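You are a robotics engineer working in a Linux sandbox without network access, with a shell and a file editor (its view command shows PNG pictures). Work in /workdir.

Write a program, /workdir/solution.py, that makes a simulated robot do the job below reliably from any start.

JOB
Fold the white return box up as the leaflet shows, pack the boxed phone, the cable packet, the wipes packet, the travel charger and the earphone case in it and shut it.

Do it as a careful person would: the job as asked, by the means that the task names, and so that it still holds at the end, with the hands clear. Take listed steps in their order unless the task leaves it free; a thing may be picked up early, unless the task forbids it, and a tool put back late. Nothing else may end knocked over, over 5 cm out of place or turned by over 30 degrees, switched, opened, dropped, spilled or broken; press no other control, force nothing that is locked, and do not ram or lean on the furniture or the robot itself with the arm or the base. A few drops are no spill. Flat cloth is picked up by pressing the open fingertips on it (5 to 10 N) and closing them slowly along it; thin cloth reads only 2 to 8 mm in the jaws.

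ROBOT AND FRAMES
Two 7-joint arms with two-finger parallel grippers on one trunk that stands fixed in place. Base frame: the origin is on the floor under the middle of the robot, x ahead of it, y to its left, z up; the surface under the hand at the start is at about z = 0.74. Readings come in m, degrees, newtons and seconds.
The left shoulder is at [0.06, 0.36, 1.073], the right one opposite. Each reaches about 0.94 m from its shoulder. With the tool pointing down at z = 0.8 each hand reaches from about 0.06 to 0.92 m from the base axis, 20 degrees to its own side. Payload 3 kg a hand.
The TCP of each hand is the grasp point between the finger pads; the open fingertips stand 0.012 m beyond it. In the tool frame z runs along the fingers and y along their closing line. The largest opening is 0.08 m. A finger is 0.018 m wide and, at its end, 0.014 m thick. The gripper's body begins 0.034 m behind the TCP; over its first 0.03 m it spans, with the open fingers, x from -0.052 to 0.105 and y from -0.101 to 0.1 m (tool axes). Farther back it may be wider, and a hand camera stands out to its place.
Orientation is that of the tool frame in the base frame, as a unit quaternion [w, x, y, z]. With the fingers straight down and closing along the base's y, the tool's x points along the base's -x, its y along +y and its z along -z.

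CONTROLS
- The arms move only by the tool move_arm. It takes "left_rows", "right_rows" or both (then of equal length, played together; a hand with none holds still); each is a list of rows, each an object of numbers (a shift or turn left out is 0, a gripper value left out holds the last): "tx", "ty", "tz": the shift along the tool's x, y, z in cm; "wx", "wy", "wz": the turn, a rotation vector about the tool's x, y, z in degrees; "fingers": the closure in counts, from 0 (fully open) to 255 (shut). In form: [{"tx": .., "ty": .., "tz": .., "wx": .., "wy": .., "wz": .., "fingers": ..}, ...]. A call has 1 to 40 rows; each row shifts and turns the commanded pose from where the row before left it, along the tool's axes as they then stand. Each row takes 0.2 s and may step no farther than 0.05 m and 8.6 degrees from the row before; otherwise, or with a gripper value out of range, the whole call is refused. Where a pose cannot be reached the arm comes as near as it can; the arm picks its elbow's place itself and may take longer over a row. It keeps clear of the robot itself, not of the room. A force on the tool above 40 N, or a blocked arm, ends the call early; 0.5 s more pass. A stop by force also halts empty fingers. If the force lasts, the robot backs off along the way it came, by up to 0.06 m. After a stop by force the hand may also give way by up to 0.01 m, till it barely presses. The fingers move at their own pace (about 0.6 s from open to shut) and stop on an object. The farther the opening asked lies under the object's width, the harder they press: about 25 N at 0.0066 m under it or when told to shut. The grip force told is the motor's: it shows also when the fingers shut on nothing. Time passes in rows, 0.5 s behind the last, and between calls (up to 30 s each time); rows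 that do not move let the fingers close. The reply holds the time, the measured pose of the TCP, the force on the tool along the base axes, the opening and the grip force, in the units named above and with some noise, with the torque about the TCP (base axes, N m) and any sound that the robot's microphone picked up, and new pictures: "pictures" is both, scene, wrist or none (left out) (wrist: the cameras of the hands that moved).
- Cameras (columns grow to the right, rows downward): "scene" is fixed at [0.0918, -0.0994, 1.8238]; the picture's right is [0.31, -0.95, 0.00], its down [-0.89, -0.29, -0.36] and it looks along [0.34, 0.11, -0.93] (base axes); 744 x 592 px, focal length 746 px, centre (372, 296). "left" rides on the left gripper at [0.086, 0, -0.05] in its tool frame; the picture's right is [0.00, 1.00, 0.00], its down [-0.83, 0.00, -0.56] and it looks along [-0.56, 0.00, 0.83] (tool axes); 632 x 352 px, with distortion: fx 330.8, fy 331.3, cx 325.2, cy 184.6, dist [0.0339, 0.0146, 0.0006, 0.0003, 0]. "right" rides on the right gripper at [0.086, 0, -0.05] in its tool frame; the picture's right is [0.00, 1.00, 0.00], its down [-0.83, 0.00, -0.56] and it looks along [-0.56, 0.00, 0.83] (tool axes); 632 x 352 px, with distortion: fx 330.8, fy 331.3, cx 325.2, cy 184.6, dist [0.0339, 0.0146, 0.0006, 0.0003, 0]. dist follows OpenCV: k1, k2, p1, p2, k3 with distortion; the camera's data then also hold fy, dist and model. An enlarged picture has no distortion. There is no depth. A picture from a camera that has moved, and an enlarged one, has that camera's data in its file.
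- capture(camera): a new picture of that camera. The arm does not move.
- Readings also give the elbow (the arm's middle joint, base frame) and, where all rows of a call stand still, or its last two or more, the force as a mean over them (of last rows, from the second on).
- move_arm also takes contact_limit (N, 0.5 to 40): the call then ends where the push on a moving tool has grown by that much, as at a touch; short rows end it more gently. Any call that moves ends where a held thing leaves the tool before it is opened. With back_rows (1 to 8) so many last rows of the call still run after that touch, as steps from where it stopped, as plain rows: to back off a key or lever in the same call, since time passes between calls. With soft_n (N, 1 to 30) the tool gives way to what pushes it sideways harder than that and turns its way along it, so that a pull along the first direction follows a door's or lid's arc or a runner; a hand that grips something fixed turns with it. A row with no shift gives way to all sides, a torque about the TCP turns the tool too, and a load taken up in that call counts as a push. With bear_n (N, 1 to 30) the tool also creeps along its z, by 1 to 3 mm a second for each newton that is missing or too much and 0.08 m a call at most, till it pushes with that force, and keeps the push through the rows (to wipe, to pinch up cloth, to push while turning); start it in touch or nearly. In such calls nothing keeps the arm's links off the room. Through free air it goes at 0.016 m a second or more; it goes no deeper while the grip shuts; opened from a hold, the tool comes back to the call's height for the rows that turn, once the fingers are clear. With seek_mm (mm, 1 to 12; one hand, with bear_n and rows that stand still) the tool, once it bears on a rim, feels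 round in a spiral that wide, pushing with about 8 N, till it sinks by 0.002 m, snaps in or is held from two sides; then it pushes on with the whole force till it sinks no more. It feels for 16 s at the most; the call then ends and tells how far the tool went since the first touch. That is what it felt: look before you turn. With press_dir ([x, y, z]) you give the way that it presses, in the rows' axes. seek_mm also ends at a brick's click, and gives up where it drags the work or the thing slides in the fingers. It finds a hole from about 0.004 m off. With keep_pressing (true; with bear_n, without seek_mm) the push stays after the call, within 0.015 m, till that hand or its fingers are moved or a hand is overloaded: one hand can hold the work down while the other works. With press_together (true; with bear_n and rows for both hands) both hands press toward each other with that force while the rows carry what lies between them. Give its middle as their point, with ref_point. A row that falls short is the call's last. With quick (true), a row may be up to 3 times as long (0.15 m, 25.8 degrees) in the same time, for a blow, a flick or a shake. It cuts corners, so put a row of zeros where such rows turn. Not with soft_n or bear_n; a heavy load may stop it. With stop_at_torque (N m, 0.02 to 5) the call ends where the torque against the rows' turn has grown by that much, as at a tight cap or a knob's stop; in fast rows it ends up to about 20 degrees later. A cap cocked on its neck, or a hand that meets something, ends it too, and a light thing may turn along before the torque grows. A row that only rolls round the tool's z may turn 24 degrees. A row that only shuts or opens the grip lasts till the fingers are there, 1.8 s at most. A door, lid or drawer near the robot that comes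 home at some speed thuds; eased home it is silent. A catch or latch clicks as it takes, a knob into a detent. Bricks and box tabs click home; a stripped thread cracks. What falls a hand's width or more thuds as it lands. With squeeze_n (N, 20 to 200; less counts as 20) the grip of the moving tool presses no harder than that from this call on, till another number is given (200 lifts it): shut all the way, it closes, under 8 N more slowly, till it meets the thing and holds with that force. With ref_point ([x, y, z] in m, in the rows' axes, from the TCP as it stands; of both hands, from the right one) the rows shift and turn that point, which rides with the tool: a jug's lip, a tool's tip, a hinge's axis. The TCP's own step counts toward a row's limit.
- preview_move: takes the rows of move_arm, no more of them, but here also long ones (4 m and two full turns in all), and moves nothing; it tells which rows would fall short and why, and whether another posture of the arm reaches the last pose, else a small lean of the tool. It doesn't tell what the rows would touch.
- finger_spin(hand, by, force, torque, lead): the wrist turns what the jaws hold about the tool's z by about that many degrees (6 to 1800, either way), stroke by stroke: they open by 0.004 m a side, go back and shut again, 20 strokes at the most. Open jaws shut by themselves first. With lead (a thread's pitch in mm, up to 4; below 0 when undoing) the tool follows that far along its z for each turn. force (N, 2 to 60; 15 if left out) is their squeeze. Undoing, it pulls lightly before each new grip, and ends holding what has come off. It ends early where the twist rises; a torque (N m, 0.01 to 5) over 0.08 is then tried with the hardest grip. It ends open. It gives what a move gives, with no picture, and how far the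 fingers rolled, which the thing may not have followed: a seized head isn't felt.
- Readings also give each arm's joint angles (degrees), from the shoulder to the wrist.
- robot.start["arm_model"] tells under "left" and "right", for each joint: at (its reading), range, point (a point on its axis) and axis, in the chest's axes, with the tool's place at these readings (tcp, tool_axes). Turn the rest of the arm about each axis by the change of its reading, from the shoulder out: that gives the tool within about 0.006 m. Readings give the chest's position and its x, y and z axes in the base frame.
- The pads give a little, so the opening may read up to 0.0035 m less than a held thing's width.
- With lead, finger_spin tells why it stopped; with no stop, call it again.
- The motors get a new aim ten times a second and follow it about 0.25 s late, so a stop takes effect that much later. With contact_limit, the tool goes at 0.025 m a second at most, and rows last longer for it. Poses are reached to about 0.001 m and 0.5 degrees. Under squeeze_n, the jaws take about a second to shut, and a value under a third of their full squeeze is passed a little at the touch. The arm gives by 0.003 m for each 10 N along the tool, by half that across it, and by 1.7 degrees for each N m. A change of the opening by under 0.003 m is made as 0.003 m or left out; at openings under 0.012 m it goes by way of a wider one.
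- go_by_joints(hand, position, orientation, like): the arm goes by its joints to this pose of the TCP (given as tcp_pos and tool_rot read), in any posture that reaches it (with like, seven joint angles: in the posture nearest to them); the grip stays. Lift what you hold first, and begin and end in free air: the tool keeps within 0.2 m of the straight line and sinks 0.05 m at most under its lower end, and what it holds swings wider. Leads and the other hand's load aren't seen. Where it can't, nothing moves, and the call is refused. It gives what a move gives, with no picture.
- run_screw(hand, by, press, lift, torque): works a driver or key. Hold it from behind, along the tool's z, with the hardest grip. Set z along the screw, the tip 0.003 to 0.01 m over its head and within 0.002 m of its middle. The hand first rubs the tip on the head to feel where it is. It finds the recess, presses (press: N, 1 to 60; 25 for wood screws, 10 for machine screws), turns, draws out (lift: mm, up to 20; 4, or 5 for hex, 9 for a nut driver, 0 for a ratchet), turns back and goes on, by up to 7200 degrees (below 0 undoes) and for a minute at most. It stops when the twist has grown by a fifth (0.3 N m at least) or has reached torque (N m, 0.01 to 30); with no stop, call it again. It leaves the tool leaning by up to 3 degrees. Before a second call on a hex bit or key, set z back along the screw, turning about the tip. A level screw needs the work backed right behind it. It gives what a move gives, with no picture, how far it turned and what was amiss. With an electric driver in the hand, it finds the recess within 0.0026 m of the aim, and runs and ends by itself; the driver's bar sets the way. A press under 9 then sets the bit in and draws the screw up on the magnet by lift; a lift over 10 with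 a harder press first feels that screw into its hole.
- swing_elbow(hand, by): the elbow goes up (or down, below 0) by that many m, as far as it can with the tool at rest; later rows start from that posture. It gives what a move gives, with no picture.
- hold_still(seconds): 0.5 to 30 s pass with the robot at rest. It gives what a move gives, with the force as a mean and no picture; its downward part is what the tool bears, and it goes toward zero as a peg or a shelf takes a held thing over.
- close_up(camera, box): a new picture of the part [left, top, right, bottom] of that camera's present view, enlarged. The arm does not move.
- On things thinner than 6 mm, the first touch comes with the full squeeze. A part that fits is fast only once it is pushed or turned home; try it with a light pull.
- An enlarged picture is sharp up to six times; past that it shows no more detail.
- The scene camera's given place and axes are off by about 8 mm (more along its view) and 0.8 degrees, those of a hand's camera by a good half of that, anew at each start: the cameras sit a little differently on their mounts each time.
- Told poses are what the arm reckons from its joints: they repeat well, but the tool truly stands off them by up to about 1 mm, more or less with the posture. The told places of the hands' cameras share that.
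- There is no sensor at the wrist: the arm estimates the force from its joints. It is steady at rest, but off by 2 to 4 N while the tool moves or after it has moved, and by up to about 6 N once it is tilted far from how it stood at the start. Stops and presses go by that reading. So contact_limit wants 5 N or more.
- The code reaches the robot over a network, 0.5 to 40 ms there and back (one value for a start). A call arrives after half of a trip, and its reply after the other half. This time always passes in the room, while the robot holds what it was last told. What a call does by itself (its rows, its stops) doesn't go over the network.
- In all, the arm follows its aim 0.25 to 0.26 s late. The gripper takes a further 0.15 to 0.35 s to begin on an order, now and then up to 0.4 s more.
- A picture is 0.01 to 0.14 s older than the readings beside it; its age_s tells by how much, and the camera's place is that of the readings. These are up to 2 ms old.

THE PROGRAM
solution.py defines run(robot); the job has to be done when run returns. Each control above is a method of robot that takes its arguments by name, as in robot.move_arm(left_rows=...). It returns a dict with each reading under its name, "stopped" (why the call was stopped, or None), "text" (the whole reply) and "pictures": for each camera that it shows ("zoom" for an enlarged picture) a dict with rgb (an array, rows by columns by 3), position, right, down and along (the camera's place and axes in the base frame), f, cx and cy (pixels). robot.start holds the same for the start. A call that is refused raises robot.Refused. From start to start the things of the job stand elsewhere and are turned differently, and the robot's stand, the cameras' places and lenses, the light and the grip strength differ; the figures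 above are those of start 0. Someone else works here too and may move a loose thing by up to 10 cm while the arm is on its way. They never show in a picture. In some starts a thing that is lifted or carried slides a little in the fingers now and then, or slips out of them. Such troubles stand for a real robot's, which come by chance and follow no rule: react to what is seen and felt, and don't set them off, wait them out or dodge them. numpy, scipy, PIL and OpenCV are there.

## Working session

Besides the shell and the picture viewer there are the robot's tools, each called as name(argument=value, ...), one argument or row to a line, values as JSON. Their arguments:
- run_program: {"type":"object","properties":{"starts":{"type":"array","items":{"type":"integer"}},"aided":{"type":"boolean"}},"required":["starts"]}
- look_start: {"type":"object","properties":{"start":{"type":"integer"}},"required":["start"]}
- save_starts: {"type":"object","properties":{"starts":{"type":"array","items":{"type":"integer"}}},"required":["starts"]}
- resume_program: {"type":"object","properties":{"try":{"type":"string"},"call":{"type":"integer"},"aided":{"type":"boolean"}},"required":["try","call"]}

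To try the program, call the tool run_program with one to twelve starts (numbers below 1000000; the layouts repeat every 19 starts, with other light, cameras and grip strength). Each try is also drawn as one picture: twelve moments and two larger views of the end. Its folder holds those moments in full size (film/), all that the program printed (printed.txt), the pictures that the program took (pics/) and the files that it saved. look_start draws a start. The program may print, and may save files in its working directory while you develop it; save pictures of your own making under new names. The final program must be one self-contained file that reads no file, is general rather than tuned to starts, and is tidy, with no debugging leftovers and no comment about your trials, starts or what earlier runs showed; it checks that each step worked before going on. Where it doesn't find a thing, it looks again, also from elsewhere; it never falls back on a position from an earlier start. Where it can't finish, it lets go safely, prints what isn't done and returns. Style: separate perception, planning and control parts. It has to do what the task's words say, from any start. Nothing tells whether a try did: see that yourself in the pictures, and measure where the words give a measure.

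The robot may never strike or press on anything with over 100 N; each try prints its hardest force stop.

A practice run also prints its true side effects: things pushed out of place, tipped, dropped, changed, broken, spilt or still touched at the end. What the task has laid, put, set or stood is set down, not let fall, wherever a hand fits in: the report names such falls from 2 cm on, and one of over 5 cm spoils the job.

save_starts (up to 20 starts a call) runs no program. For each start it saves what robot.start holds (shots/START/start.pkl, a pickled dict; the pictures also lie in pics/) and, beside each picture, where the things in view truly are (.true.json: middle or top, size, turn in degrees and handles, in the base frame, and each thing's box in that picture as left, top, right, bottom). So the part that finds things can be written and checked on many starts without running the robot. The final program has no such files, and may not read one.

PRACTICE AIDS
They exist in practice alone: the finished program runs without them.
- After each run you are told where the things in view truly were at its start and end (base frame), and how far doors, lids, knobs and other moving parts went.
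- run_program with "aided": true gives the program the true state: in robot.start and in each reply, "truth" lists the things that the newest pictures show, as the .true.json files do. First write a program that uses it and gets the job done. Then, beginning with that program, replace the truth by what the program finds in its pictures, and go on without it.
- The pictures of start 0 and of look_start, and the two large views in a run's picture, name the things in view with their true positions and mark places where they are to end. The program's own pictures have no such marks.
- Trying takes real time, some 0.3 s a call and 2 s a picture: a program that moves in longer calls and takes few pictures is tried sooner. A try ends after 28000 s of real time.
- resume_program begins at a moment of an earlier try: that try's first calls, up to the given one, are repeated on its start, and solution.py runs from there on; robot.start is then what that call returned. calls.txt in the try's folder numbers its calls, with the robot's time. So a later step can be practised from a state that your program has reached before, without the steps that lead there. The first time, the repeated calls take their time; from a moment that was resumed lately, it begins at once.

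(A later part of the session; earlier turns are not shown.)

```bash
cd /workdir/dev; cat src/0_head* src/1_models* src/2_arm*
```

```text
"""Fold the white return box as its leaflet shows, pack five things in it and shut it.

Lengths are in metres and angles in degrees. The box frame has its origin on the table under the
middle of the box's floor, x across the box, y toward the lid and z up.
"""
import itertools
from collections import namedtuple

import cv2
import numpy as np
from scipy.optimize import least_squares
from scipy.spatial.transform import Rotation

# ======================================================================================
# Geometry
# ======================================================================================

MM = 0.001
X, Y, UP = np.eye(3)
TABLE_Z = 0.74
HANDS = ('left', 'right')
SIDE = {'left': 1, 'right': -1}
OTHER = {'left': 'right', 'right': 'left'}


class Failed(Exception):
    """A step did not work."""


def vec(*values):
    return np.array(values, float)


def unit(v):
    return np.asarray(v, float) / np.linalg.norm(v)


def cos_sin(angle):
    return np.cos(np.radians(angle)), np.sin(np.radians(angle))


def wrap(angle, period=360):
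    return (angle + period / 2) % period - period / 2


def ramp(value, low, high):
    """0 up to `low`, 1 from `high` on, and linear between."""
    return float(np.clip((value - low) / (high - low), 0, 1))


def turn(axis, angle):
    """Matrix of a turn about a unit axis."""
    x, y, z = axis
    k = np.array([[0, -z, y], [z, 0, -x], [-y, x, 0]])
    c, s = cos_sin(angle)
    return np.eye(3) + s * k + (1 - c) * k @ k


def from_rotvec(v):
    return Rotation.from_rotvec(np.radians(v)).as_matrix()


def to_rotvec(matrix):
    return np.degrees(Rotation.from_matrix(matrix).as_rotvec())


def edge_normals(polygon):
    """Outward unit normals of the edges of a convex polygon, each from a corner to the next."""
    along = np.roll(polygon, -1, 0) - polygon
    normals = np.column_stack([along[:, 1], -along[:, 0]]) / np.linalg.norm(along, axis=1)[:, None]
    return normals * np.sign(((polygon - polygon.mean(0)) * normals).sum(1))[:, None]


def outside(points, polygon):
    """About how far points lie outside a convex polygon in the xy plane; below 0 inside."""
    normals = edge_normals(polygon[:, :2])
    return (points[..., :2] @ normals.T - (polygon[:, :2] * normals).sum(1)).max(-1)


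def polygon_gap(a, b):
    """About how far two convex polygons in the xy plane lie apart; below 0 where they overlap."""
    def one_way(p, q):
        normals = edge_normals(p[:, :2])
        return ((q[:, :2] @ normals.T).min(0) - (p[:, :2] * normals).sum(1)).max()
    return max(one_way(a, b), one_way(b, a))


def rectangle(x0, x1, y0, y1):
    return np.array([[x0, y0, 0], [x1, y0, 0], [x1, y1, 0], [x0, y1, 0]], float)


class Frame(namedtuple('Frame', 'x y yaw')):
    """A place and heading on the table."""

    @property
    def origin(self):
        return vec(self.x, self.y, TABLE_Z)

    @property
    def axes(self):
        return turn(UP, self.yaw)

    def to_base(self, points):
        return np.asarray(points) @ self.axes.T + self.origin

    def from_base(self, points):
        return (np.asarray(points) - self.origin) @ self.axes


# ======================================================================================
# Models: the box and the things to pack
# ======================================================================================

BOARD = 3 * MM
Panel = namedtuple('Panel', 'parent hinge out outline')


def blank_panels():
    """The panels of the flat blank. Each folds up about a hinge that lies across its `out`."""
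    def panel(parent, hinge, out, outline):
        return Panel(parent, vec(*hinge, 1.5) * MM, out, np.array(outline, float) * MM)

    def strip(parent, y0, y1, w0, w1):
        return panel(parent, (0, y0), Y * np.sign(y1 - y0), [(-w0, y0), (w0, y0), (w1, y1), (-w1, y1)])

    panels = {'floor': strip(None, -81.5, 81.5, 101.5, 101.5),
              'front': strip('floor', -81.5, -134.5, 103.5, 103.5),
              'top': strip('front', -134.5, -141, 99.5, 99.5),
              'inner': strip('top', -141, -192.5, 99, 96),
              'back': strip('floor', 81.5, 134.5, 102, 102),
              'lid': strip('back', 134.5, 288, 98, 98),
              'flap': strip('lid', 288, 332.5, 92.5, 80.5)}
    side = np.array([(101.5, -79), (154.5, -79), (154.5, 79), (101.5, 79)])
    ear = np.array([(105.5, 78), (153, 78), (153, 118), (143, 138), (105.5, 138)])
    wing = np.array([(97, 141), (106, 142.5), (114, 148), (122, 155.5), (132, 170.5), (142.5, 189),
                     (142.5, 263.5), (97, 281)])
    for k in (1, -1):
        panels['side', k] = panel('floor', (k * 101.5, 0), k * X, side * (k, 1))
        panels['wing', k] = panel('lid', (k * 97, 0), k * X, wing * (k, 1))
        for end in (1, -1):
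            panels['ear', k, end] = panel(('side', k), (0, end * 78), end * Y, ear * (k, end))
    return panels


def rim_samples(panels, spacing=5 * MM):
    """Points along the panels' cut edges and hinges: panel, place, outward way, and the hinge if on one."""
    samples = {}
    for name, panel in panels.items():
        points, normals, hinges = [], [], []
        meeting = [n for n, p in panels.items() if p.parent == name] + ([name] if panel.parent else [])
        corners = panel.outline
        for a, b, normal in zip(corners, np.roll(corners, -1, 0), edge_normals(corners)):
            count = max(1, int(np.linalg.norm(b - a) / spacing))
            on = [n for n in meeting if all(abs((vec(*c, 0) - panels[n].hinge) @ panels[n].out) < 2 * MM
                                            for c in (a, b))]
            for share in (np.arange(count) + 0.5) / count:
                point = a + (b - a) * share
                on_tab = name == 'inner' and normal[1] < -0.9 and 0.039 < abs(point[0]) < 0.073
                points.append((*(point + normal * 3 * MM * on_tab), BOARD / 2))
                normals.append((*normal, 0))
                hinges.append(on[0] if on else None)
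        samples[name] = np.array(points), np.array(normals), hinges
    return samples


PANELS = blank_panels()
RIMS = rim_samples(PANELS)


def family(*names):
    """These panels and all that hang on them."""
    found = set(names)
    for name, panel in PANELS.items():
        if panel.parent in found:
            found.add(name)
    return found


class Box(namedtuple('Box', 'frame folds')):
    """The box's place and its fold angles by panel; 'tip' is how far the tray rears up about its back hinge."""

    def fold(self, name):
        return self.folds.get(name, 0.0)

    def moved(self, frame):
        return Box(frame, self.folds)

    def folded(self, folds):
        return Box(self.frame, {**self.folds, **folds})

    def placements(self):
        """For each panel the turn and shift that take it from the flat blank to the base frame."""
        placed = {}
        for name, panel in PANELS.items():
            if panel.parent is None:
                axes, origin = self.frame.axes, self.frame.origin
                hinge, bend = PANELS['back'].hinge, turn(X, -self.fold('tip'))
            else:
                axes, origin = placed[panel.parent]
                angle = self.fold(name) + (self.fold('tip') if name == 'back' else 0)
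                hinge, bend = panel.hinge, turn(np.cross(panel.out, UP), angle)
            placed[name] = axes @ bend, origin + axes @ (hinge - bend @ hinge)
        return placed

    def points(self, panels=PANELS):
        """Points on these panels and along their rims, in the base frame."""
        placed = self.placements()
        rims = {name: RIMS[name][0] for name in panels}
        return np.concatenate([np.vstack([rim, *np.linspace(rim[::3], rim.mean(0), 4)[1:3]]) @ placed[name][0].T
                               + placed[name][1] for name, rim in rims.items()])


class Thing(namedtuple('Thing', 'size corner edge tests')):
    """A block with rounded corners and edges, and tests for its warmth, green and light against the table's."""

    def footprint(self, frame, margin=0.0):
        length, width = self.size[:2] / 2 + margin
        return frame.to_base(rectangle(-length, length, -width, width))

    def points(self, frame):
        """Points along the rim of its top, in the base frame."""
        corners = self.footprint(frame) + UP * self.size[2]
        return np.linspace(corners, np.roll(corners, 1, 0), 16).reshape(-1, 3)

    def core(self):
        """Points whose hull, grown by the edge radius, is its shape."""
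        arc = np.column_stack([*cos_sin(np.linspace(0, 90, 5)), np.zeros(5)]) * (self.corner - self.edge)
        octant = arc + self.size / 2 - vec(self.corner, self.corner, self.edge)
        return np.concatenate([octant * k for k in itertools.product((-1, 1), repeat=3)]) + UP * self.size[2] / 2


def black(limit):
    """A test for black; the lower the limit, the less shadow passes it."""
    return lambda warm, green, light: (light + 1.5 * warm < limit) & (light < 0) & (warm > -0.9) & (np.abs(green) < 0.25)


THINGS = {
    'wipes packet': Thing(vec(55, 40, 18) * MM, MM, MM, [lambda warm, green, light: (green > 0.28) & (warm < 0)]),
    'earphone case': Thing(vec(54, 42, 22) * MM, 13 * MM, 5 * MM,
                           [lambda warm, green, light: (green < -0.15) & (warm > -0.65) & (light > -0.8)]),
    'travel charger': Thing(vec(46, 34, 22) * MM, 2 * MM, 2 * MM, [black(limit) for limit in (-0.7, -0.9, -1.2)]),
    'cable packet': Thing(vec(80, 34, 20) * MM, MM, MM, [lambda warm, green, light: (warm > 0.5) & (green > 0.05)]),
    'boxed phone': Thing(vec(132, 58, 17) * MM, MM, MM, [lambda warm, green, light: (warm < -0.8) & (np.abs(green) < 0.3)])}
BOARD_WARMTH = -0.44
LEAFLET_WIDTH, LEAFLET_HEIGHT, LEAFLET_DEPTH = 0.42, 0.27, 0.125


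class Room(namedtuple('Room', 'near right left leaflet')):
    """The bare table's near, right and left bounds (a wall stands on the right) and the leaflet's foot."""

    def inset(self, points):
        """How far points lie within the bare table."""
        return np.min([points[..., 0] - self.near, points[..., 1] - self.right, self.left - points[..., 1]], 0)

    def bears(self, place):
        """Whether a thing may lie there."""
        return self.inset(place) > -0.02 and self.leaflet_gap(place) > 0

    def leaflet_gap(self, points):
        """About how far points lie from the leaflet, which stands like a tent."""
        x, y, z = np.moveaxis(self.leaflet.from_base(points), -1, 0)
        slope = (np.abs(x - LEAFLET_DEPTH) - LEAFLET_DEPTH) * LEAFLET_HEIGHT + z * LEAFLET_DEPTH
        gaps = np.array([slope / np.hypot(LEAFLET_HEIGHT, LEAFLET_DEPTH), np.abs(y) - LEAFLET_WIDTH / 2])
        beside = np.where(gaps.min(0) > 0, np.hypot(*gaps), gaps.max(0))
        return np.maximum(beside, z - LEAFLET_HEIGHT)


# ======================================================================================
# Models: the arm and the hand
# ======================================================================================

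OPEN = 0.08
TIP = 12.4 * MM  # how far the fingertips stand beyond the TCP
HALF_FINGER, FINGER_THICKNESS = 9 * MM, 13.5 * MM
CAMERA_ON_TOOL = vec(0.086, 0, -0.05), np.column_stack([Y, unit((-0.83, 0, -0.56)), unit((-0.56, 0, 0.83))])

# The right arm with all joints at zero, from its shoulder; the left arm is its mirror image.
SHOULDER = vec(0.06, -0.36, 1.073)
JOINT_POINTS = SHOULDER + np.array([(0, 0, 0), (0, 0, 0), (0, 0, 0.316), (0.0825, 0, 0.316), (0, 0, 0.7), (0, 0, 0.7),
                                    (-0.088, 0, 0.807)])
JOINT_AXES = np.array([UP, Y, UP, Y, UP, Y, UP])
# The third and fourth ranges are cut short of where the shoulder and the elbow lose a freedom.
JOINT_RANGES = np.array([(-164, 164), (-99, 99), (-84, 84), (27, 176), (-164, 164), (-33, 179), (-209, 119)])
TCP_AT_ZERO = SHOULDER + vec(-0.088, 0, 0.907)
CAPSULES = [(2, (0, 0, 90), (0, 0, 250), 60), (3, (82, -60, 316), (82, 60, 316), 60),  # link, ends, radius in mm
            (4, (0, 0, 390), (0, 0, 490), 60), (4, (0, 80, 500), (0, 80, 660), 35), (5, (0, -10, 700), (0, 70, 700), 52),
            (5, (0, 0, 700), (-88, 0, 700), 50), (5, (-88, 0, 655), (-88, 0, 775), 46),
            (6, (-88, -72, 835), (-88, 72, 835), 31), (6, (-88, -85, 856), (-88, 85, 856), 18),
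            (6, (-120, 0, 843), (0, 0, 843), 20)]
BALL_LINKS = np.repeat([capsule[0] for capsule in CAPSULES], 6)
BALL_RADII = np.repeat([capsule[3] for capsule in CAPSULES], 6) * MM
BALL_CENTRES = SHOULDER + np.concatenate([np.linspace(a, b, 6) for _, a, b, _ in CAPSULES]) * MM


class Pose(namedtuple('Pose', 'position axes opening', defaults=(None, None, None))):
    """A pose of the TCP with the jaws' opening; what is None stays as it was."""

    def shifted(self, by):
        return self._replace(position=self.position + by)

    def at_height(self, z):
        return self._replace(position=vec(*self.position[:2], z))

    def opened(self, opening):
        return self._replace(opening=opening)

    def to_base(self, frame):
        return Pose(None if self.position is None else frame.to_base(self.position),
                    None if self.axes is None else frame.axes @ self.axes, self.opening)

    def from_base(self, frame):
        return Pose(frame.from_base(self.position), frame.axes.T @ self.axes, self.opening)

    def tip_corners(self):
        half = self.opening / 2 + FINGER_THICKNESS
        return self.position + (rectangle(-HALF_FINGER, HALF_FINGER, -half, half) + UP * TIP) @ self.axes.T

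    def gap(self, points):
        """How near the hand and its fingers come to any of these points."""
        half = self.opening / 2 / MM
        blocks = np.array([(-21, 21, 0, 101, -62, -34), (-31, 31, 0, 101, -100, -62), (-52, -28, 0, 16, -84, -44),
                           (31, 107, 0, 13, -80, -46), (-9, 9, half, half + 16, -12, 12.4),
                           (-10, 10, half, half + 26, -34, -12)]) * MM
        local = (points - self.position) @ self.axes
        local[:, 1] = np.abs(local[:, 1])
        beyond = np.maximum(blocks[:, None, ::2] - local, local - blocks[:, None, 1::2])
        return np.where(beyond.max(-1) > 0, np.linalg.norm(beyond.clip(0), axis=-1), beyond.max(-1)).min()


STILL = Pose()


def tool(camera, lean=None, angle=0):
    """Tool axes with the fingers down, the camera toward `camera` and the hand leaning toward `lean`."""
    axes = np.column_stack([camera, np.cross(-UP, camera), -UP])
    return axes if lean is None else turn(np.cross(UP, lean), angle) @ axes


class Posture:
    """One arm at given joint angles."""

    def __init__(self, hand, joints):
        self.hand, self.joints = hand, np.array(joints, float)
        self.mirror = vec(1, -SIDE[hand], 1)
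        turns, shifts = [np.eye(3)], [np.zeros(3)]
        for point, bend in zip(JOINT_POINTS, from_rotvec(JOINT_AXES * self.joints[:, None])):
            shifts.append(shifts[-1] + turns[-1] @ (point - bend @ point))
            turns.append(turns[-1] @ bend)
        self.turns, self.shifts = np.array(turns[1:]), np.array(shifts[1:])
        self.pivots = np.einsum('nij,nj->ni', self.turns, JOINT_POINTS) + self.shifts

    @classmethod
    def solve(cls, hand, pose):
        """A plain posture that reaches a pose, or None."""
        x, y, _ = pose.position * vec(1, -SIDE[hand], 1) - SHOULDER
        bearing = np.degrees(np.arctan2(y, x))
        roll = bearing - np.degrees(np.arctan2(SIDE[hand] * pose.axes[1, 0], -pose.axes[0, 0]))
        return cls(hand, [bearing, 15, 0, 120, 0, 45, wrap(roll + 45) - 45]).toward(pose)

    @classmethod
    def all_for(cls, hand, pose):
        """The postures that reach a pose within the joints' ranges, as the elbow swings either way."""
        plain = cls.solve(hand, pose)
        found = [plain] if plain else []
        for sign in (1, -1) if plain else ():
            posture, onward = plain, sign * plain.self_motion()
            for _ in range(22):
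                motion = posture.self_motion()
                onward = motion * np.sign(motion @ onward)
                posture = cls(hand, posture.joints + 12 * onward).toward(pose)
                if not posture or abs(posture.twist) > 90:
                    break
                found.append(posture)
        found = [cls(hand, [*posture.joints[:6], wrap(posture.joints[6] + 45) - 45]) for posture in found]
        return [posture for posture in found if posture.play() > 0]

    @property
    def twist(self):
        """The upper arm's turn about itself, which swings the elbow outward."""
        return self.joints[2]

    @property
    def tcp(self):
        return self.turns[-1] @ TCP_AT_ZERO + self.shifts[-1]

    def pose(self, opening=OPEN):
        return Pose(self.tcp * self.mirror, self.turns[-1] * np.outer(self.mirror, self.mirror), opening)

    def jacobian(self):
        spins = np.einsum('nij,nj->ni', self.turns, JOINT_AXES)
        return np.vstack([np.cross(spins, self.tcp - self.pivots).T, 0.3 * spins.T])

    def self_motion(self):
        """The way in which the joints can turn with the tool at rest."""
        return np.linalg.svd(self.jacobian())[2][-1]

    def toward(self, pose):
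        """The posture that the least joint motion leads to at a pose, as in the arm itself; None if it is too far."""
        position, axes = pose.position * self.mirror, pose.axes * np.outer(self.mirror, self.mirror)
        posture = self
        for _ in range(25):
            error = np.append(position - posture.tcp, 0.3 * np.radians(to_rotvec(axes @ posture.turns[-1].T)))
            if np.abs(error).max() < 3e-4:
                return posture
            jacobian = posture.jacobian()
            step = jacobian.T @ np.linalg.solve(jacobian @ jacobian.T + 1e-4 * np.eye(6), error)
            posture = Posture(self.hand, posture.joints + np.degrees(step) * min(1, 0.4 / np.abs(step).max()))
        return None

    def play(self):
        """How far the joints are from their limits."""
        return min((self.joints - JOINT_RANGES[:, 0]).min(), (JOINT_RANGES[:, 1] - self.joints).min())

    def ease(self):
        """How freely the tool can move in its worst direction: 0 where the arm has lost a freedom."""
        return np.linalg.svd(self.jacobian(), compute_uv=False)[-1]

    def balls(self):
        """The centres of the balls, of BALL_RADII, that cover the arm."""
        return (np.einsum('nij,nj->ni', self.turns[BALL_LINKS], BALL_CENTRES) + self.shifts[BALL_LINKS]) * self.mirror
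```

```bash
cd /workdir/dev; cat src/4_plan*
```

```text
# ======================================================================================
# Planning: ways for the arms
# ======================================================================================

EASY, TIGHT = -0.0015, -0.012  # the margin that counts as room enough, and the least that the arms may move with
OUTLOOKS = [(0.45, 0.33, 1.15, 0), (0.36, 0.25, 1.2, 10), (0.33, 0.3, 1.1, 0), (0.42, 0.2, 1.25, 0)]


def outlook(hand, number=0):
    """A pose high over the hand's own side of the table, to look from and to wait in."""
    x, y, z, lean = OUTLOOKS[number]
    return Pose(vec(x, SIDE[hand] * y, z), tool(-X, X, lean), OPEN)


def heading(hand, axes):
    """Tool axes as a turn about the vertical, within the range that the hand's wrist covers, and the rest."""
    across = np.cross(axes[:, 2], -UP)
    upright = from_rotvec(across / max(np.linalg.norm(across), 1e-9) * np.degrees(np.arccos(min(1, -axes[2, 2])))) @ axes
    middle = 180 - 80 * SIDE[hand]
    angle = middle + wrap(np.degrees(np.arctan2(upright[1, 0], upright[0, 0])) - middle)
    return angle, turn(UP, -angle) @ axes


def interpolate(hand, start, poses, step=0.04):
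    """The way through these poses in steps that each make one row."""
    rows = []
    for pose in poses:
        end = Pose(*(old if new is None else new for old, new in zip(start[:2], pose)), pose.opening)
        (first, rest), (last, new_rest) = heading(hand, start.axes), heading(hand, end.axes)
        tilt = to_rotvec(rest.T @ new_rest)
        count = max(np.linalg.norm(end.position - start.position) / step, np.hypot(np.linalg.norm(tilt), last - first) / 8)
        for share in np.linspace(0, 1, max(1, int(np.ceil(count - 1e-6))) + 1)[1:]:
            rows.append(Pose(start.position + (end.position - start.position) * share,
                             turn(UP, first + (last - first) * share) @ rest @ from_rotvec(tilt * share), end.opening))
        start = end
    return rows


def clear_height(place, obstacles, radius=0.15, under=0.055):
    """How high the TCP must be at a place for the hand, and all that hangs `under` it within `radius`, to be clear."""
    distance = np.linalg.norm(obstacles[:, :2] - place[:2], axis=1)
    return max(obstacles[distance < radius, 2].max(initial=TABLE_Z + 0.005) + under,
               obstacles[distance < 0.125, 2].max(initial=TABLE_Z) - 0.02)


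def from_above(poses, obstacles):
    """These poses with the way down to the first and the way up from the last."""
    first, last = (pose.at_height(max(clear_height(pose.position, obstacles), pose.position[2]))
                   for pose in (poses[0], Pose(poses[-1].position)))
    return [first, *poses, last]


def joint_steps(postures, step):
    """The way through these postures, with no joint turning farther than `step` at a time."""
    return [Posture(a.hand, joints) for a, b in zip(postures, postures[1:])
            for joints in np.linspace(a.joints, b.joints, 2 + int(np.abs(b.joints - a.joints).max() / step))[1:]]


class Planner:
    """Finds postures and ways that keep the arms off the table, the wall, the leaflet and each other.

    Each comes with its margin: the room to spare, which is below 0 where there is less than is wanted.
    """

    def __init__(self, room):
        self.room = room

    def clearance(self, posture, other):
        balls = posture.balls()
        gaps = np.linalg.norm(balls[:, None] - other.balls(), axis=2) - BALL_RADII[:, None] - BALL_RADII
        return min((gaps - np.where(np.outer(BALL_LINKS == 6, BALL_LINKS == 6), 0.01, 0.024)).min(),
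                   (balls[:, 1] - BALL_RADII).min() - self.room.right - 0.008,
                   (balls[:, 2] - BALL_RADII).min() - TABLE_Z - 0.005,
                   (self.room.leaflet_gap(balls) - BALL_RADII).min())

    def follow(self, posture, rows, other, enough):
        """The least margin on the way through these rows, down to `enough`; a joint's degree counts as 1.5 mm."""
        least = np.inf
        for row in rows:
            posture = posture.toward(row)
            if not posture:
                return -np.inf
            least = min(least, self.clearance(posture, other), (posture.play() - 8) * 1.5 * MM, (posture.ease() - 0.06) * 0.1)
            if least < enough:
                break
        return least

    def posture_for(self, hand, poses, other=None, twist=0):
        """The posture in which to begin these poses, as near `twist` as leaves room for them all, and its margin."""
        other = other or Posture.solve(OTHER[hand], outlook(OTHER[hand]))
        rows, best, score = poses[:1], (None, 2 * TIGHT), 2 * TIGHT
        for row in interpolate(hand, poses[0], poses, 0.02):
            if np.abs(row.position - rows[-1].position).max() > 0.008 or np.abs(row.axes - rows[-1].axes).max() > 0.05:
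                rows.append(row)
        for posture in sorted(Posture.all_for(hand, poses[0]), key=lambda posture: abs(posture.twist - twist)):
            cost = abs(posture.twist - twist) * 0.03 * MM
            if score + cost >= 0:
                break
            margin = min(0, self.follow(posture, rows, other, score + cost))
            if margin - cost > score:
                best, score = (posture, margin), margin - cost
        return best

    def room_for(self, hand, poses, other=None):
        return self.posture_for(hand, poses, other)[1]

    def trip(self, start, end, other, obstacles):
        """Postures for the empty hand to pass on the way from one to another, and the margin on that way."""
        def margin(posture):
            pose, balls = posture.pose(), posture.balls()
            near = obstacles[np.linalg.norm(obstacles - pose.position, axis=1) < 0.3]
            gaps = [pose.gap(near), (np.linalg.norm(near[::5, None] - balls, axis=2) - BALL_RADII).min()] if len(near) else []
            tips = pose.tip_corners()
            return min(self.clearance(posture, other), self.room.leaflet_gap(tips).min() - 0.01,
                       tips[:, 2].min() - TABLE_Z - 0.03, pose.position[0] - 0.25, min(gaps, default=1) - 0.02)

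        def detours():
            yield []
            for shift in (UP * 0.06, vec(-0.05, 0, 0.06), vec(0, 0.08 * SIDE[start.hand], 0.06), vec(-0.05, 0, 0.15)):
                first, last = (posture.toward(posture.pose().shifted(shift)) for posture in (start, end))
                yield from ([first], [last], [first, last])
            hub = Pose(vec(min(0.52, self.room.leaflet.x - 0.2), SIDE[start.hand] * 0.26, TABLE_Z + 0.25), end.pose().axes)
            for posture in sorted(Posture.all_for(start.hand, hub), key=lambda posture: abs(posture.twist))[:12:2]:
                yield from ([posture], [start.toward(start.pose().shifted(UP * 0.06)), posture])

        wanted, best = min(0, margin(start) - 2 * MM, margin(end) - 2 * MM), (None, -np.inf)
        for detour in detours():
            if all(posture and posture.play() > 2 for posture in detour):
                way = [start, *detour, end]
                least = min(map(margin, joint_steps(way, 5))) - wanted
                best = max(best, (way, least), key=lambda choice: choice[1])
                if least >= 0:
                    break
        return best


# ======================================================================================
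# Planning: the folds, in the box frame
# ======================================================================================

BACK_HINGE = vec(0, 81.5, 1.5) * MM
WALL, LID = 53 * MM, 153.5 * MM


def way(angle):
    """The unit vector that rises from +y by this angle."""
    return vec(0, *cos_sin(angle))


def touching(point, axes, edge=(0, 0), opening=None):
    """The pose that puts a spot of the fingertips, given by its tool x and y, on a point."""
    return Pose(point - axes @ vec(*edge, TIP), axes, opening)


def pressing(point, axes):
    """The pose that puts the lowest line of the open fingertips on a point."""
    corners = Pose(np.zeros(3), axes, OPEN).tip_corners()
    return Pose(point - corners[corners[:, 2] < corners[:, 2].min() + 1e-4].mean(0), axes, OPEN)


class Edge(namedtuple('Edge', 'hinge out width camera')):
    """A panel as a hand meets it: a point of its hinge, its way out and width, and where the camera faces."""

    def pad(self, reach, height, lean=2.5, opening=OPEN):
        """The pose with the end of the outer finger's pad that far from the hinge and that high."""
        axes = tool(self.camera, self.out, lean)
        side = np.sign(axes[:, 1] @ self.out)
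        return touching(self.hinge + self.out * reach + UP * height, axes, (0, side * opening / 2), opening)

    def lift(self, slack, squeeze, table, top):
        """The arc that raises the panel by friction, pressing `squeeze` into its edge at first, and the way back."""
        def arc(angle, press, low, lean=2.5):
            c, s = cos_sin(angle)
            return self.pad(slack + (self.width - press) * c, table + (self.width - press) * s - low, lean)

        angles = list(np.degrees(vec(0, 4, 8, 13, 18) * MM / self.width))
        angles += list(np.linspace(angles[-1], top, 6)[1:])
        up = [arc(a, squeeze * (1 - ramp(a, 20, 55)), (2.5 + 4 * ramp(a, 0, 45)) * MM, 2.5 + 12 * ramp(a, 15, 60))
              for a in angles]
        back = [arc(a, -gap * MM, 6 * MM) for a, gap in ((top - 12, 0), (top / 2, 3), (top / 3, 7))]
        return up + [STILL] * 5 + back

    def behind(self, angle):
        """Reach and height of a fingertip that pushes the panel to this angle from outside."""
        c, s = cos_sin(angle)
        if angle <= 90:
            return self.width * c + 1.5 * MM, max(self.width * s - 9.5 * MM, 3 * MM)
        arm = self.width - 11 * MM
        return arm * c + 1.5 * MM * s, 1.5 * MM + arm * s - 1.5 * MM * c

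    def bend(self, angle):
        """The pose that pushes the panel to this angle with a pad, or with the fingers' side if they face that way."""
        reach, height = self.behind(angle)
        if self.camera @ self.out < 0.5:
            return self.pad(reach, height, 0)
        return touching(self.hinge + self.out * reach + UP * height, tool(self.camera), (-HALF_FINGER, 0), 0.04)


class Hold(namedtuple('Hold', 'y z camera lean force twist watch')):
    """Where and how hard the open fingertips press the box down, and at which y the other hand watches.

    The hand leans toward its camera's side.
    """

    def pose(self, rise=0.0):
        """The pose at the spot; `rise` swings the spot up about the back hinge."""
        point = BACK_HINGE + turn(X, rise) @ (vec(0, self.y, self.z) - BACK_HINGE)
        return pressing(point, tool(self.camera, self.camera, self.lean))


ON_FLOOR = Hold(0, BOARD, Y, 25, 22, 55, -0.13)
ON_REAR_FLOOR = Hold(0.04, BOARD, Y, 25, 24, 55, -0.13)
ON_LID = Hold(0.165, BOARD, Y, 15, 25, 40, -0.13)
ON_LID_HINGE = Hold(0.139, BOARD, -Y, 25, 26, 55, 0.29)
ON_LID_ROOT = Hold(0.159, BOARD, -Y, 25, 26, 55, 0.29)
ON_WALL = Hold(-0.078, 0.057, -Y, 0, 28, 45, 0.16)
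ON_WALL_LEANING = Hold(-0.08, 0.056, -Y, 35, 25, 30, 0.18)


def side_edge(k, y):
    return Edge(vec(k * 0.1015, y, 0), k * X, WALL, -Y)


def wing_edge(k, y):
    return Edge(vec(k * 0.097, y, 0), k * X, 0.0455, Y)


def flap_edge(camera):
    return Edge(vec(0, 0.288, 0), Y, 0.045, camera)


def inner_edge(camera):
    return Edge(vec(0, -0.138, 0), -Y, 0.055, camera)


def ear_paths(k, end, start, cramped, top=153):
    """Fold an ear in with the inner finger while the outer one backs the side wall: way in, last pose, way out.

    Close to the robot, where the arm is `cramped`, the hand leans over the box at first.
    """
    opening, height, wall = 0.054, 0.02, 0.1025

    def contact(angle):
        c, s = cos_sin(angle)
        arm = 0.051 - 0.007 * ramp(angle, 0, 100)  # sliding toward the hinge keeps the ear's foot off the board
        return wall - arm * s + 1.5 * MM * c, 0.078 + arm * c + 1.5 * MM * s + HALF_FINGER

    def push(angle):
        x, y = contact(angle)
        axes = tool(end * Y, k * X, 11 * (1 - ramp(angle, 60, 100)))
        axes = turn(end * X, 12 * cramped * (1 - ramp(angle, 0, 40))) @ axes
        point = vec(k * (x + FINGER_THICKNESS * (1 - ramp(angle, 80, 100))), end * y, height)
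        width = opening - 0.034 * (1 - ramp(angle, 0, 50))
        return touching(point, axes, (0, -np.sign(axes[0, 1] * k) * width / 2), width)

    x, y = contact(top)
    last = Pose(vec(k * (x + wall + MM) / 2, end * y, height + TIP), tool(end * Y), opening)
    first = push(start).shifted(k * X * 0.008)
    way_in = [first.at_height(0.085), first] + [push(angle) for angle in np.linspace(start + 10, 115, 11)] + [last]
    way_out = [push(angle) for angle in np.linspace(115, 70, 4)] + [Pose(push(70).position + UP * 0.06, last.axes)]
    return way_in, last.opened(wall + MM - x), way_out


def front_paths(near):
    """Stand the lifted inner wall up and close in on it; then carry the front wall upright by it, and back a little."""
    edge = inner_edge(near)

    def stand(angle, opening=OPEN):
        c, s = cos_sin(angle)
        return edge.pad(edge.width * c + 1.5 * MM, max(edge.width * s - 0.017, 2 * MM), opening=opening)

    def carry(angle):
        c, s = cos_sin(angle)
        return Pose(vec(0, -0.0815 - 0.0575 * c, 0.055 * s + 0.036 + TIP), tool(near))

    way_in = [edge.pad(edge.width + 6 * MM, 2 * MM)] + [stand(angle) for angle in np.linspace(10, 85, 8)]
    way_in += [STILL] * 2 + [stand(85, opening) for opening in np.linspace(0.07, 0.02, 6)] + [carry(0).opened(0.012)]
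    return way_in, [carry(angle) for angle in np.linspace(0, 88, 12)], [carry(75), carry(60)]


def roll_path(near):
    """Push the front wall upright and roll the inner wall over the ears, until both stand between the fingers."""
    def finger(y, z, opening):
        return touching(vec(0, y - opening / 2, z), tool(near), opening=opening)

    def raised(angle, back=0.0):
        c, s = cos_sin(angle)
        return finger(-0.097 - 0.1115 * c - 1.5 * MM * s - back, max(0.1115 * s - 0.0145, 0.014), 0)

    def rolled(angle, wall, top, opening):
        _, y, z = (vec(0, -0.0815, 0.0015) + WALL * way(180 - wall) + 6.5 * MM * way(180 - wall - top)
                   + 1.5 * MM * way(180 - angle))
        c, s = cos_sin(angle)
        if angle <= 90:
            arm = 0.036 + 0.007 * angle / 90
            return finger(y + arm * s - FINGER_THICKNESS, z + arm * c, opening)
        arm = 0.0295 + 0.0115 * ramp(angle, 90, 140)
        return finger(y + arm * s, z + arm * c, opening)

    stations = [(15, 72, 10, 20), (30, 80, 10, 44), (45, 85, 10, 44), (60, 87, 10, 44), (70, 88, 15, 44),
                (80, 88, 15, 44), (90, 88, 15, 44), (100, 88, 20, 44), (110, 88, 25, 44), (120, 88, 30, 44),
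                (130, 88, 40, 40), (140, 88, 50, 34), (150, 88, 60, 28), (165, 89, 70, 20)]
    path = [raised(35, 6 * MM).at_height(0.142), raised(35, 6 * MM)] + [raised(angle) for angle in np.linspace(35, 75, 5)]
    for i, (angle, wall, top, opening) in enumerate(stations):
        path += [rolled(angle, wall, top, opening * MM)] + [STILL] * (2 if i in (3, 6, 9, 11, 13) else 0)
    return path + [finger(-0.0783, 0.016, 0)]


def lid_point(back, lid, along):
    """The point of the lid's outer face that lies this far from its hinge, at these folds."""
    return BACK_HINGE + WALL * way(back) + along * way(back + lid) + 1.5 * MM * way(back + lid - 90)


def stand_path(box, top):
    """Get the fingers' side under the lid's far end and swing it up about the back hinge, to this angle."""
    root = lid_point(box.fold('back'), box.fold('lid'), LID)
    slope = box.fold('back') + box.fold('lid') + box.fold('flap')
    upright = slope > 60  # an upright flap would catch behind the hand's body, unless the hand leans away from it
    end = (root if upright else root + 0.0445 * way(slope)) - BACK_HINGE
    radius, first = np.linalg.norm(end), np.degrees(np.arctan2(end[2], end[1]))

    def arc(angle, inward=0.0):
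        lean = 12 + (22 if upright else 6) * (1 - ramp(angle, 30, 70))
        point = BACK_HINGE + (radius - inward) * way(angle)
        below = min(0.022 - 0.009 * upright * (1 - ramp(angle, 45, 75)), point[2] - 0.009)
        return touching(point - below * way(90 - lean), tool(Y, Y, lean), (-HALF_FINGER, 0), 0.06)

    start = arc(first).shifted(Y * 0.018)
    rise = [arc(angle, 4 * MM * (1 - ramp(angle, 20, 50))) for angle in np.linspace(first + 3, top, 16)]
    return [start.at_height(start.position[2] + 0.08), start, arc(first), arc(first, 4 * MM)] + rise


def crease_path(folds):
    """Push the lid with the fingers' side through these pairs of back and lid folds."""
    return [touching(lid_point(back, lid, 0.132), tool(Y, Y, 12), (-HALF_FINGER, 0)) for back, lid in folds]


def on_lid(near, back, lid, along, lean, inner=False):
    """The open hand astride the back wall, its leading fingertip on the lid by its outer or inner edge."""
    axes = tool(near, Y, lean)
    half = OPEN / 2 + (0 if inner else FINGER_THICKNESS)
    return touching(lid_point(back, lid, along), axes, (0, -np.sign(axes[1, 1]) * half), OPEN)


def caliper(near, lid):
    """One fingertip holds the lid at this fold while the other finger backs the back wall."""
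    c, s = cos_sin(lid)
    return on_lid(near, 90, lid, (OPEN * cos_sin(97 - lid)[0] - 2 * MM + 1.5 * MM * c) / s, 97 - lid, inner=True)


def on_flap(lid, flap):
    """The front hand's fingertips against the flap's outer face."""
    root = BACK_HINGE + WALL * UP + LID * way(90 + lid)
    point = root + (0.032 - 0.005 * ramp(lid, 60, 75)) * way(90 + lid + flap) + 1.5 * MM * way(lid + flap)
    return touching(point, tool(-Y, -Y, 35), (-HALF_FINGER, 0), 0.06)


# ======================================================================================
# Planning: the work place, and where the things are taken and put
# ======================================================================================

BLANK = np.array([(99, -196), (155, -138), (155, 138), (143, 264), (81, 333),
                  (-81, 333), (-143, 264), (-155, 138), (-155, -138), (-99, -196)]) @ np.eye(2, 3) * MM

# Where a thing goes: the jaws close over its length (0) or width (1), along the box's x or y, `offset` from its middle.
Slot = namedtuple('Slot', 'x y span closing offset')
SLOTS = {'wipes packet': Slot(-20 * MM, -37 * MM, 1, X, 0),
         'earphone case': Slot(-68.5 * MM, -15.5 * MM, 0, Y, 0),
         'travel charger': Slot(71 * MM, 21 * MM, 0, Y, 0),
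         'cable packet': Slot(48.5 * MM, -25.5 * MM, 1, Y, -10 * MM),
         'boxed phone': Slot(-22 * MM, 43 * MM, 1, Y, 0)}
GRIP_HEIGHT = 8.5 * MM  # of the fingertips over a thing's foot
ATTITUDES = (0, 0), (15, 0), (30, 0), (30, 20), (30, -20), (35, 35), (35, -35)


def slot_frame(name, frame):
    """A packed thing's frame, for the box at `frame`; it may as well lie turned by 180 degrees."""
    slot = SLOTS[name]
    yaw = 90 * ((slot.closing @ Y > 0.5) == (slot.span == 0))
    return Frame(*frame.to_base(vec(slot.x, slot.y, 0))[:2], frame.yaw + yaw)


def work_frame(room, now):
    """Where to fold: square between the hands, with room for them before the leaflet.

    The near panels' edges either lie well on the table or stand well over its edge.
    """
    yaw = 180 * round(now.yaw / 180)
    y = -0.035 * np.sign(cos_sin(yaw)[0])
    hand = vec(0, y, TABLE_Z + 0.045) + np.outer(np.linspace(-0.15, 0.15, 9), Y)
    xs = [x for x in np.arange(room.near + 0.168, 0.61, 0.003) if room.leaflet_gap(hand + X * (x + 0.255)).min() > 0.002]
    return Frame(min(xs, key=lambda x: abs(x - max(0.53, room.near + 0.185)), default=room.near + 0.134), y, yaw)


def frames_between(start, end, count):
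    return [Frame(*values) for values in np.linspace(start, (end.x, end.y, start.yaw + wrap(end.yaw - start.yaw)), count)]


def cage(k, cameras, gap):
    """Shut fingers in two opposite inner corners of the flat blank, for the front hand and the lid hand."""
    poses = []
    for corner, out, camera in zip(((k * 0.099, -0.138), (-k * 0.098, 0.281)), ((k, -1), (-k, 1)), cameras):
        axes = tool(camera)
        half = np.abs(axes @ vec(HALF_FINGER, FINGER_THICKNESS, 0))[:2]
        poses.append(touching(vec(*(corner + (half + gap) * out), MM), axes, opening=0))
    return poses


def cage_way(pose, frames):
    """A hand's way into its corner from where it can look, along with the blank, and out."""
    return ([pose.shifted(UP * 0.09).opened(OPEN).to_base(frames[0])] + [pose.to_base(frame) for frame in frames]
            + [pose.shifted(UP * 0.05).to_base(frames[-1])])


class Grip(namedtuple('Grip', 'hand pose width widest')):
    """How a hand holds a thing: its pose in the thing's frame, and the least and greatest width between the jaws."""

    def at(self, frame, height=0.0):
        return self.pose.to_base(frame).shifted(UP * height)


def grips(name, frame, hand, spans, offset=0.0, attitudes=((0, 0),)):
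    """Grips on a thing that lies at `frame`, for pairs of a lean and a skew.

    The hand leans to or from the shoulder, or from the wall. Jaws that stand askew turn the thing as they close.
    """
    size = THINGS[name].size
    home = unit(frame.from_base(SHOULDER * vec(1, -SIDE[hand], 1)) * vec(1, 1, 0))
    for (lean, skew), span, k in itertools.product(attitudes, spans, (1, -1)):
        c, s = cos_sin(abs(skew))
        across, widest = turn(UP, skew) @ (Y, X)[span], (size[span] + 2 * HALF_FINGER * s) / c
        homeward = across * np.sign(across @ home)
        for toward in [homeward] if skew or not lean else [home, homeward, -home, Y @ frame.axes]:
            pose = Pose(across * offset, tool(k * across, toward, lean), min(OPEN, widest + 0.024))
            pose = pose.shifted(UP * ((3 * MM if lean else GRIP_HEIGHT) - pose.tip_corners()[:, 2].min()))
            if widest < OPEN - 0.015 and pose.opened(size[span] - 0.027).tip_corners()[:, 2].max() < size[2] - 4 * MM:
                yield Grip(hand, pose, size[span], widest)


def carry_path(way_points, grip, thing, obstacles):
    """Poses along a way that hold the thing as low as it and the hand safely clear the obstacles."""
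    radius = np.linalg.norm(thing.size[:2]) / 2 + np.linalg.norm(grip.pose.position[:2]) + 0.015
    rows = interpolate(grip.hand, way_points[0], way_points, 0.025)
    heights = [clear_height(row.position, obstacles, radius, grip.pose.position[2] + 0.012) for row in rows]
    heights = [max(h - 0.025 * max(0, abs(i - j) - 1) for j, h in enumerate(heights)) for i in range(len(rows))]
    return [row.at_height(height).opened(None) for row, height in zip(rows, heights)]


def carry_ways(room, box, grip, thing, start, end, obstacles):
    """Ways to carry a thing, straight or past a side of the box: the low and short ones first."""
    middle = interpolate(grip.hand, start, [end], 0.02)
    middle = middle[len(middle) // 2]
    corners = [box.frame.to_base(vec(k * 0.19, y, 0)) for k in (1, -1) for y in (0.08, 0.2)]
    routes = [[start, end]] + [[start, middle._replace(position=c), end] for c in corners if room.inset(c) > 0.04]
    paths = [carry_path(route, grip, thing, obstacles) for route in routes]
    return sorted(paths, key=lambda path: sum(pose.position[2] - TABLE_Z for pose in path[:-1])
                  + 10 * max(pose.position[2] for pose in path))


def parking_places(room, name, frame, zones):
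    """Free places for a thing, clear of these polygons and unlike each other; the near and handy ones come first."""
    def cost(place):
        return (np.hypot(place.x - frame.x, place.y - frame.y) + abs(place.yaw - frame.yaw) / 1500
                + 2 * max(0, place.x - 0.66) + 2 * max(0, 0.42 - place.x) + 2 * max(0, room.right + 0.2 - place.y))

    yaws = [frame.yaw] + [frame.yaw + wrap(yaw - frame.yaw, 180) for yaw in (0, 90)]
    grid = itertools.product(np.arange(room.near, 0.8, 0.015), np.arange(room.right + 0.13, room.left, 0.015), yaws)
    given = []
    for place in sorted((Frame(*values) for values in grid), key=cost):
        corners = THINGS[name].footprint(place)
        if (room.inset(corners).min() > 0.015 and room.leaflet_gap(corners).min() > 0.06
                and all(polygon_gap(corners, zone) > 0.042 for zone in zones)
                and all(np.hypot(p.x - place.x, p.y - place.y) > 0.05 or p.yaw != place.yaw for p in given)):
            given.append(place)
            yield place
```

```bash
cd /workdir/dev; cat src/5_arms* src/6_work*
```

```text
# ======================================================================================
# Control: the arms
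# ======================================================================================

def row_between(start, end):
    shift, twist = (end.position - start.position) @ start.axes * 100, to_rotvec(start.axes.T @ end.axes)
    row = dict(zip(('tx', 'ty', 'tz', 'wx', 'wy', 'wz'), map(float, (*shift, *twist))))
    if end.opening is not None:
        row['fingers'] = int(round(255 * (1 - np.clip(end.opening / OPEN, 0, 1))))
    return row


class Arms:
    """Moves the hands through poses in the base frame and keeps the latest readings."""

    def __init__(self, robot):
        self.robot, self.readings, self.clicks = robot, robot.start, 0
        self.aims = {hand: self.pose(hand) for hand in HANDS}

    def call(self, control, **arguments):
        try:
            reply = getattr(self.robot, control)(**arguments)
        except self.robot.Refused as refusal:
            raise Failed('%s was refused: %s' % (control, refusal))
        self.readings = {**self.readings, **reply}
        self.clicks += reply['text'].count('click')
        return reply

    def pose(self, hand):
        axes = Rotation.from_quat(np.roll(self.readings[hand + '_tool_rot'], -1)).as_matrix()
        return Pose(vec(*self.readings[hand + '_tcp_pos']), axes, self.readings[hand + '_gripper_width'])

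    def posture(self, hand):
        return Posture(hand, self.readings[hand + '_joint angles'])

    def force(self, hand):
        return vec(*self.readings[hand + '_ft_force'])

    def picture(self, hand):
        return self.call('capture', camera=hand)['pictures'][hand]

    def wait(self, seconds):
        self.call('hold_still', seconds=seconds)

    def attempt(self, ways, step=0.04, **options):
        """Move the hands together through their poses; return why they stopped early, or None."""
        poses = {hand: interpolate(hand, self.aims[hand], ways[hand], step) for hand in ways}
        count = max(map(len, poses.values()))
        for first in range(0, count, 40):
            for hand in ways:
                part = (poses[hand] + poses[hand][-1:] * count)[first:min(count, first + 40)]
                options[hand + '_rows'] = [row_between(*pair) for pair in zip([self.aims[hand]] + part, part)]
                self.aims[hand] = part[-1].opened(None)
            reply = self.call('move_arm', **options)
            reason = reply['stopped'] or ('out of reach' if 'out of reach' in reply['text'] else None)
            if reason:
                self.aims = {hand: self.pose(hand).opened(None) for hand in HANDS}
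                return reason
        return None

    def move(self, ways, step=0.04, **options):
        reason = self.attempt(ways, step, **options)
        if reason:
            raise Failed('the %s hand stopped: %s' % (' or '.join(ways), reason))

    def swing(self, way, pose):
        """Take an arm by its joints through postures, the last of which puts the hand at `pose`."""
        hand, postures = way[0].hand, joint_steps(way, 50)
        if pose.opening is not None and abs(pose.opening - self.pose(hand).opening) > 2 * MM:
            self.move({hand: [STILL.opened(pose.opening)]})
        for posture in postures:
            aim = pose if posture is postures[-1] else posture.pose()
            quaternion = np.roll(Rotation.from_matrix(aim.axes).as_quat(), 1)
            reply = self.call('go_by_joints', hand=hand, position=aim.position.tolist(),
                              orientation=quaternion.tolist(), like=posture.joints.tolist())
            self.aims[hand] = (self.pose(hand) if reply['stopped'] else aim).opened(None)
            if reply['stopped']:
                raise Failed('the %s arm stopped: %s' % (hand, reply['stopped']))


# ======================================================================================
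# Control: skills that all steps share
# ======================================================================================

class Worker:
    """Keeps what is known of the table, and looks, travels and holds the box down."""

    def __init__(self, robot):
        self.arms = Arms(robot)
        self.eyes = Eyes(self.arms)
        self.room = self.planner = self.box = self.held = None
        self.things, self.packed = {}, []
        self.expected = {}  # the folds that are being worked on, with the angles that they should get

    @property
    def front_hand(self):
        return 'left' if abs(wrap(self.box.frame.yaw)) > 90 else 'right'

    @property
    def lid_hand(self):
        return OTHER[self.front_hand]

    @property
    def near(self):
        """The box's x or -x, whichever points toward the robot."""
        return X * SIDE[self.front_hand]

    def insist(self, what, action, done=None, tries=3):
        """Do the action until it goes through and, if there is a test for that, until it is done."""
        for _ in range(tries):
            if done and done():
                return
            try:
                action()
                if not done:
                    return
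            except Failed as failure:
                print('Trouble %s: %s.' % (what, failure))
                self.let_go()
        if not (done and done()):
            raise Failed('no success in %s' % what)

    # ---- moving ----

    def in_base(self, poses):
        return [pose.to_base(self.box.frame) for pose in poses]

    def go(self, hand, poses, **options):
        """Move through poses given in the box frame."""
        self.arms.move({hand: self.in_base(poses)}, **options)

    def here(self, hand):
        return self.arms.pose(hand).from_base(self.box.frame)

    def felt(self, hand):
        return self.arms.force(hand) @ self.box.frame.axes

    def floor_under(self, frame):
        """How high a thing at this frame lies over the table."""
        x, y, _ = self.box.frame.from_base(frame.origin)
        return BOARD if abs(x) < 0.1 and abs(y) < 0.08 else 0.0

    def obstacles(self, apart=None):
        """Points on the box and on the things, but for one."""
        things = [THINGS[name].points(frame) + UP * self.floor_under(frame)
                  for name, frame in self.things.items() if name != apart]
        folding = [self.box.folded(self.expected).points(family(*self.expected))] if self.expected else []
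        return np.concatenate([self.box.points(set(PANELS) - {'floor'}), *folding, *things])

    def rise(self, hand):
        """Take the hand straight up until it is clear of what is near."""
        aim, now = self.arms.aims[hand], self.arms.pose(hand)
        height = clear_height(now.position, self.obstacles())
        if aim.position[2] < height - 5 * MM:
            self.arms.move({hand: [Pose(now.position + UP * 2 * MM), Pose(now.position).at_height(height)]})

    def travel(self, hand, poses, twist=0):
        """Go through free air to above the first of these poses, into a posture that suits them all."""
        obstacles, other = self.obstacles(), self.arms.posture(OTHER[hand])
        poses = from_above(poses, obstacles)
        posture, margin = self.planner.posture_for(hand, poses, other, twist)
        if margin < TIGHT:
            raise Failed('the %s arm has no room there' % hand)
        self.rise(hand)
        way, margin = self.planner.trip(self.arms.posture(hand), posture, other, obstacles)
        if margin < TIGHT:
            raise Failed('the %s arm finds no way there' % hand)
        self.arms.swing(way, poses[0])

    def approach(self, hand, poses, twist=30):
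        """Travel to above the first of these poses in the box frame."""
        self.travel(hand, self.in_base([pose for pose in poses if pose.position is not None]), twist)

    def visit(self, hand, pose, twist=0):
        """Travel to a pose in free air, unless the hand is there."""
        now = self.arms.pose(hand)
        if np.linalg.norm(now.position - pose.position) > 0.012 or np.abs(now.axes - pose.axes).max() > 0.05:
            self.travel(hand, [pose], twist)

    def retire(self, hand, number=0):
        self.visit(hand, outlook(hand, number))

    def watch(self, hand, spot=None):
        """Go to where the hand's camera sees the box from the hand's own side, or a raised lid from the near side."""
        spot, box = spot or self.held, self.box.folded(self.expected)
        slope = box.fold('back') + box.fold('lid')
        place, camera = (-0.13 * Y, -Y) if hand == self.front_hand else ((spot.watch if spot else 0.2) * Y, Y)
        if hand == self.lid_hand and slope > 12:
            place, camera = (spot.watch if spot else 0.18) * Y + 0.04 * self.near, self.near
        height = max(0.16, self.obstacles()[:, 2].max() - TABLE_Z + 0.06)
        self.visit(hand, Pose(place + UP * height, tool(camera), OPEN).to_base(self.box.frame), 30)

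    def let_go(self):
        """Open both hands and take them up, clear of everything."""
        self.forget_hold()
        for hand in HANDS:
            opening = self.arms.pose(hand).opening
            self.arms.attempt({hand: [STILL.opened(min(OPEN, opening + 0.012))]})
            self.rise(hand)

    # ---- looking ----

    def sight_nearby(self, view, name):
        """A sighting of a thing not far from where it was, or None."""
        frame = self.things[name]
        return sight_thing(view, name, lambda place: np.linalg.norm(place - frame.origin) < 0.16 and self.room.bears(place),
                           self.floor_under(frame))

    def notice(self, view):
        """Note where the things on the table lie, as far as this view shows them whole."""
        for name in self.things:
            if name not in self.packed:
                seen = self.sight_nearby(view, name)
                if seen and seen.whole > 0.9:
                    self.things[name] = seen.frame

    def look(self, *hands):
        """Find the box anew from where these hands are, and if need be from other places."""
        guess = self.box.folded(self.expected)
        springy = ['back', 'lid'] * ('back' in guess.folds and not guess.fold('tip'))
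        angles = {name: (self.box.fold(name), guess.fold(name)) for name in [*self.expected, *springy]}
        spans = {name: (min(pair) - 10, max(pair) + 12) for name, pair in angles.items()}
        views, start = [self.eyes.view(hand) for hand in hands], self.here(hands[0]).opened(OPEN)
        for shift in (self.near * 0.07 + UP * 0.06, -self.near * 0.06 + UP * 0.06, UP * 0.16, None):
            found = locate_box(views, guess, spans)
            if found:
                self.box, self.expected = found, {}
                return self.notice(views[0])
            other = self.arms.posture(OTHER[hands[0]])
            if shift is not None and self.planner.room_for(hands[0], self.in_base([start.shifted(shift)]), other) >= EASY:
                self.approach(hands[0], [start.shifted(shift)])
                views.append(self.eyes.view(hands[0]))
        raise Failed('the box is not in sight')

    def inspect(self, spot=None):
        """Look at the box with both hands, each from its own side."""
        self.release()
        middle = self.box.frame.to_base(0.03 * Y)
        for hand in sorted(HANDS, key=lambda hand: SIDE[hand] * (self.arms.pose(hand).position - middle)[1]):
            self.watch(hand, spot if spot and hand != self.holder(spot) else None)
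        self.look(self.lid_hand, self.front_hand)

    # ---- holding the box down ----

    def holder(self, spot):
        return self.lid_hand if spot.camera[1] > 0 else self.front_hand

    def hold(self, spot):
        """Press the box down with one hand, watched by the other, which is returned."""
        def stayed():
            self.look(worker)
            return np.linalg.norm(self.box.frame.origin - frame.origin) < 8 * MM

        hand = self.holder(spot)
        worker = OTHER[hand]
        for _ in range(3):
            if self.held is not spot:
                self.inspect(spot)
                frame = self.box.frame
                self.approach(hand, [spot.pose()], spot.twist)
                if stayed():
                    self.press(hand, spot)
                    if not stayed():
                        self.release()
            if self.held is spot:
                return worker
        raise Failed('the box does not stay under the hand')

    def press(self, hand, spot):
        pose = spot.pose()
        rise = self.box.fold('back') + 10 if spot is ON_LID_ROOT else 0
        way_down = [spot.pose(angle).shifted(UP * 0.012) for angle in np.linspace(rise, 0, 1 + int(rise / 8))]
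        self.go(hand, [way_down[0].at_height(self.here(hand).position[2]), way_down[0].shifted(UP * 0.03)])
        self.go(hand, way_down + [pose.shifted(UP * 5 * MM)], contact_limit=12)
        self.go(hand, [pose.shifted(UP * MM)])
        before = self.felt(hand)
        pose = pose.shifted(-UP * 6 * MM)
        self.go(hand, [pose], step=3.5 * MM)
        push = self.felt(hand) - before
        deeper = np.clip((spot.force - push[2]) / max(push[2], 8) * 6 * MM, -3 * MM, 7 * MM)
        self.go(hand, [pose.shifted(vec(*push[:2] / 4000, -deeper))], step=3 * MM)
        if (self.felt(hand) - before)[2] < spot.force / 2:
            raise Failed('the hand does not bear on the box')
        self.held = spot
        if spot is ON_LID_ROOT and 'back' in self.box.folds:
            self.box = self.box.folded({'tip': self.box.fold('back') + 1, 'back': 0, 'lid': 1})

    def forget_hold(self):
        """Once the hand is off, a tray that has reared up drops back and raises the lid instead."""
        self.held = None
        if self.box.fold('tip'):
            self.box = self.box.folded({'back': self.box.fold('tip'), 'lid': 8, 'tip': 0})

    def release(self):
        """Take the holding hand off the box and back to its own side."""
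        if self.held:
            spot, lid_was_down = self.held, self.box.fold('tip')
            self.forget_hold()
            if lid_was_down:
                self.watch(self.lid_hand, spot)
            self.watch(self.holder(spot))
```

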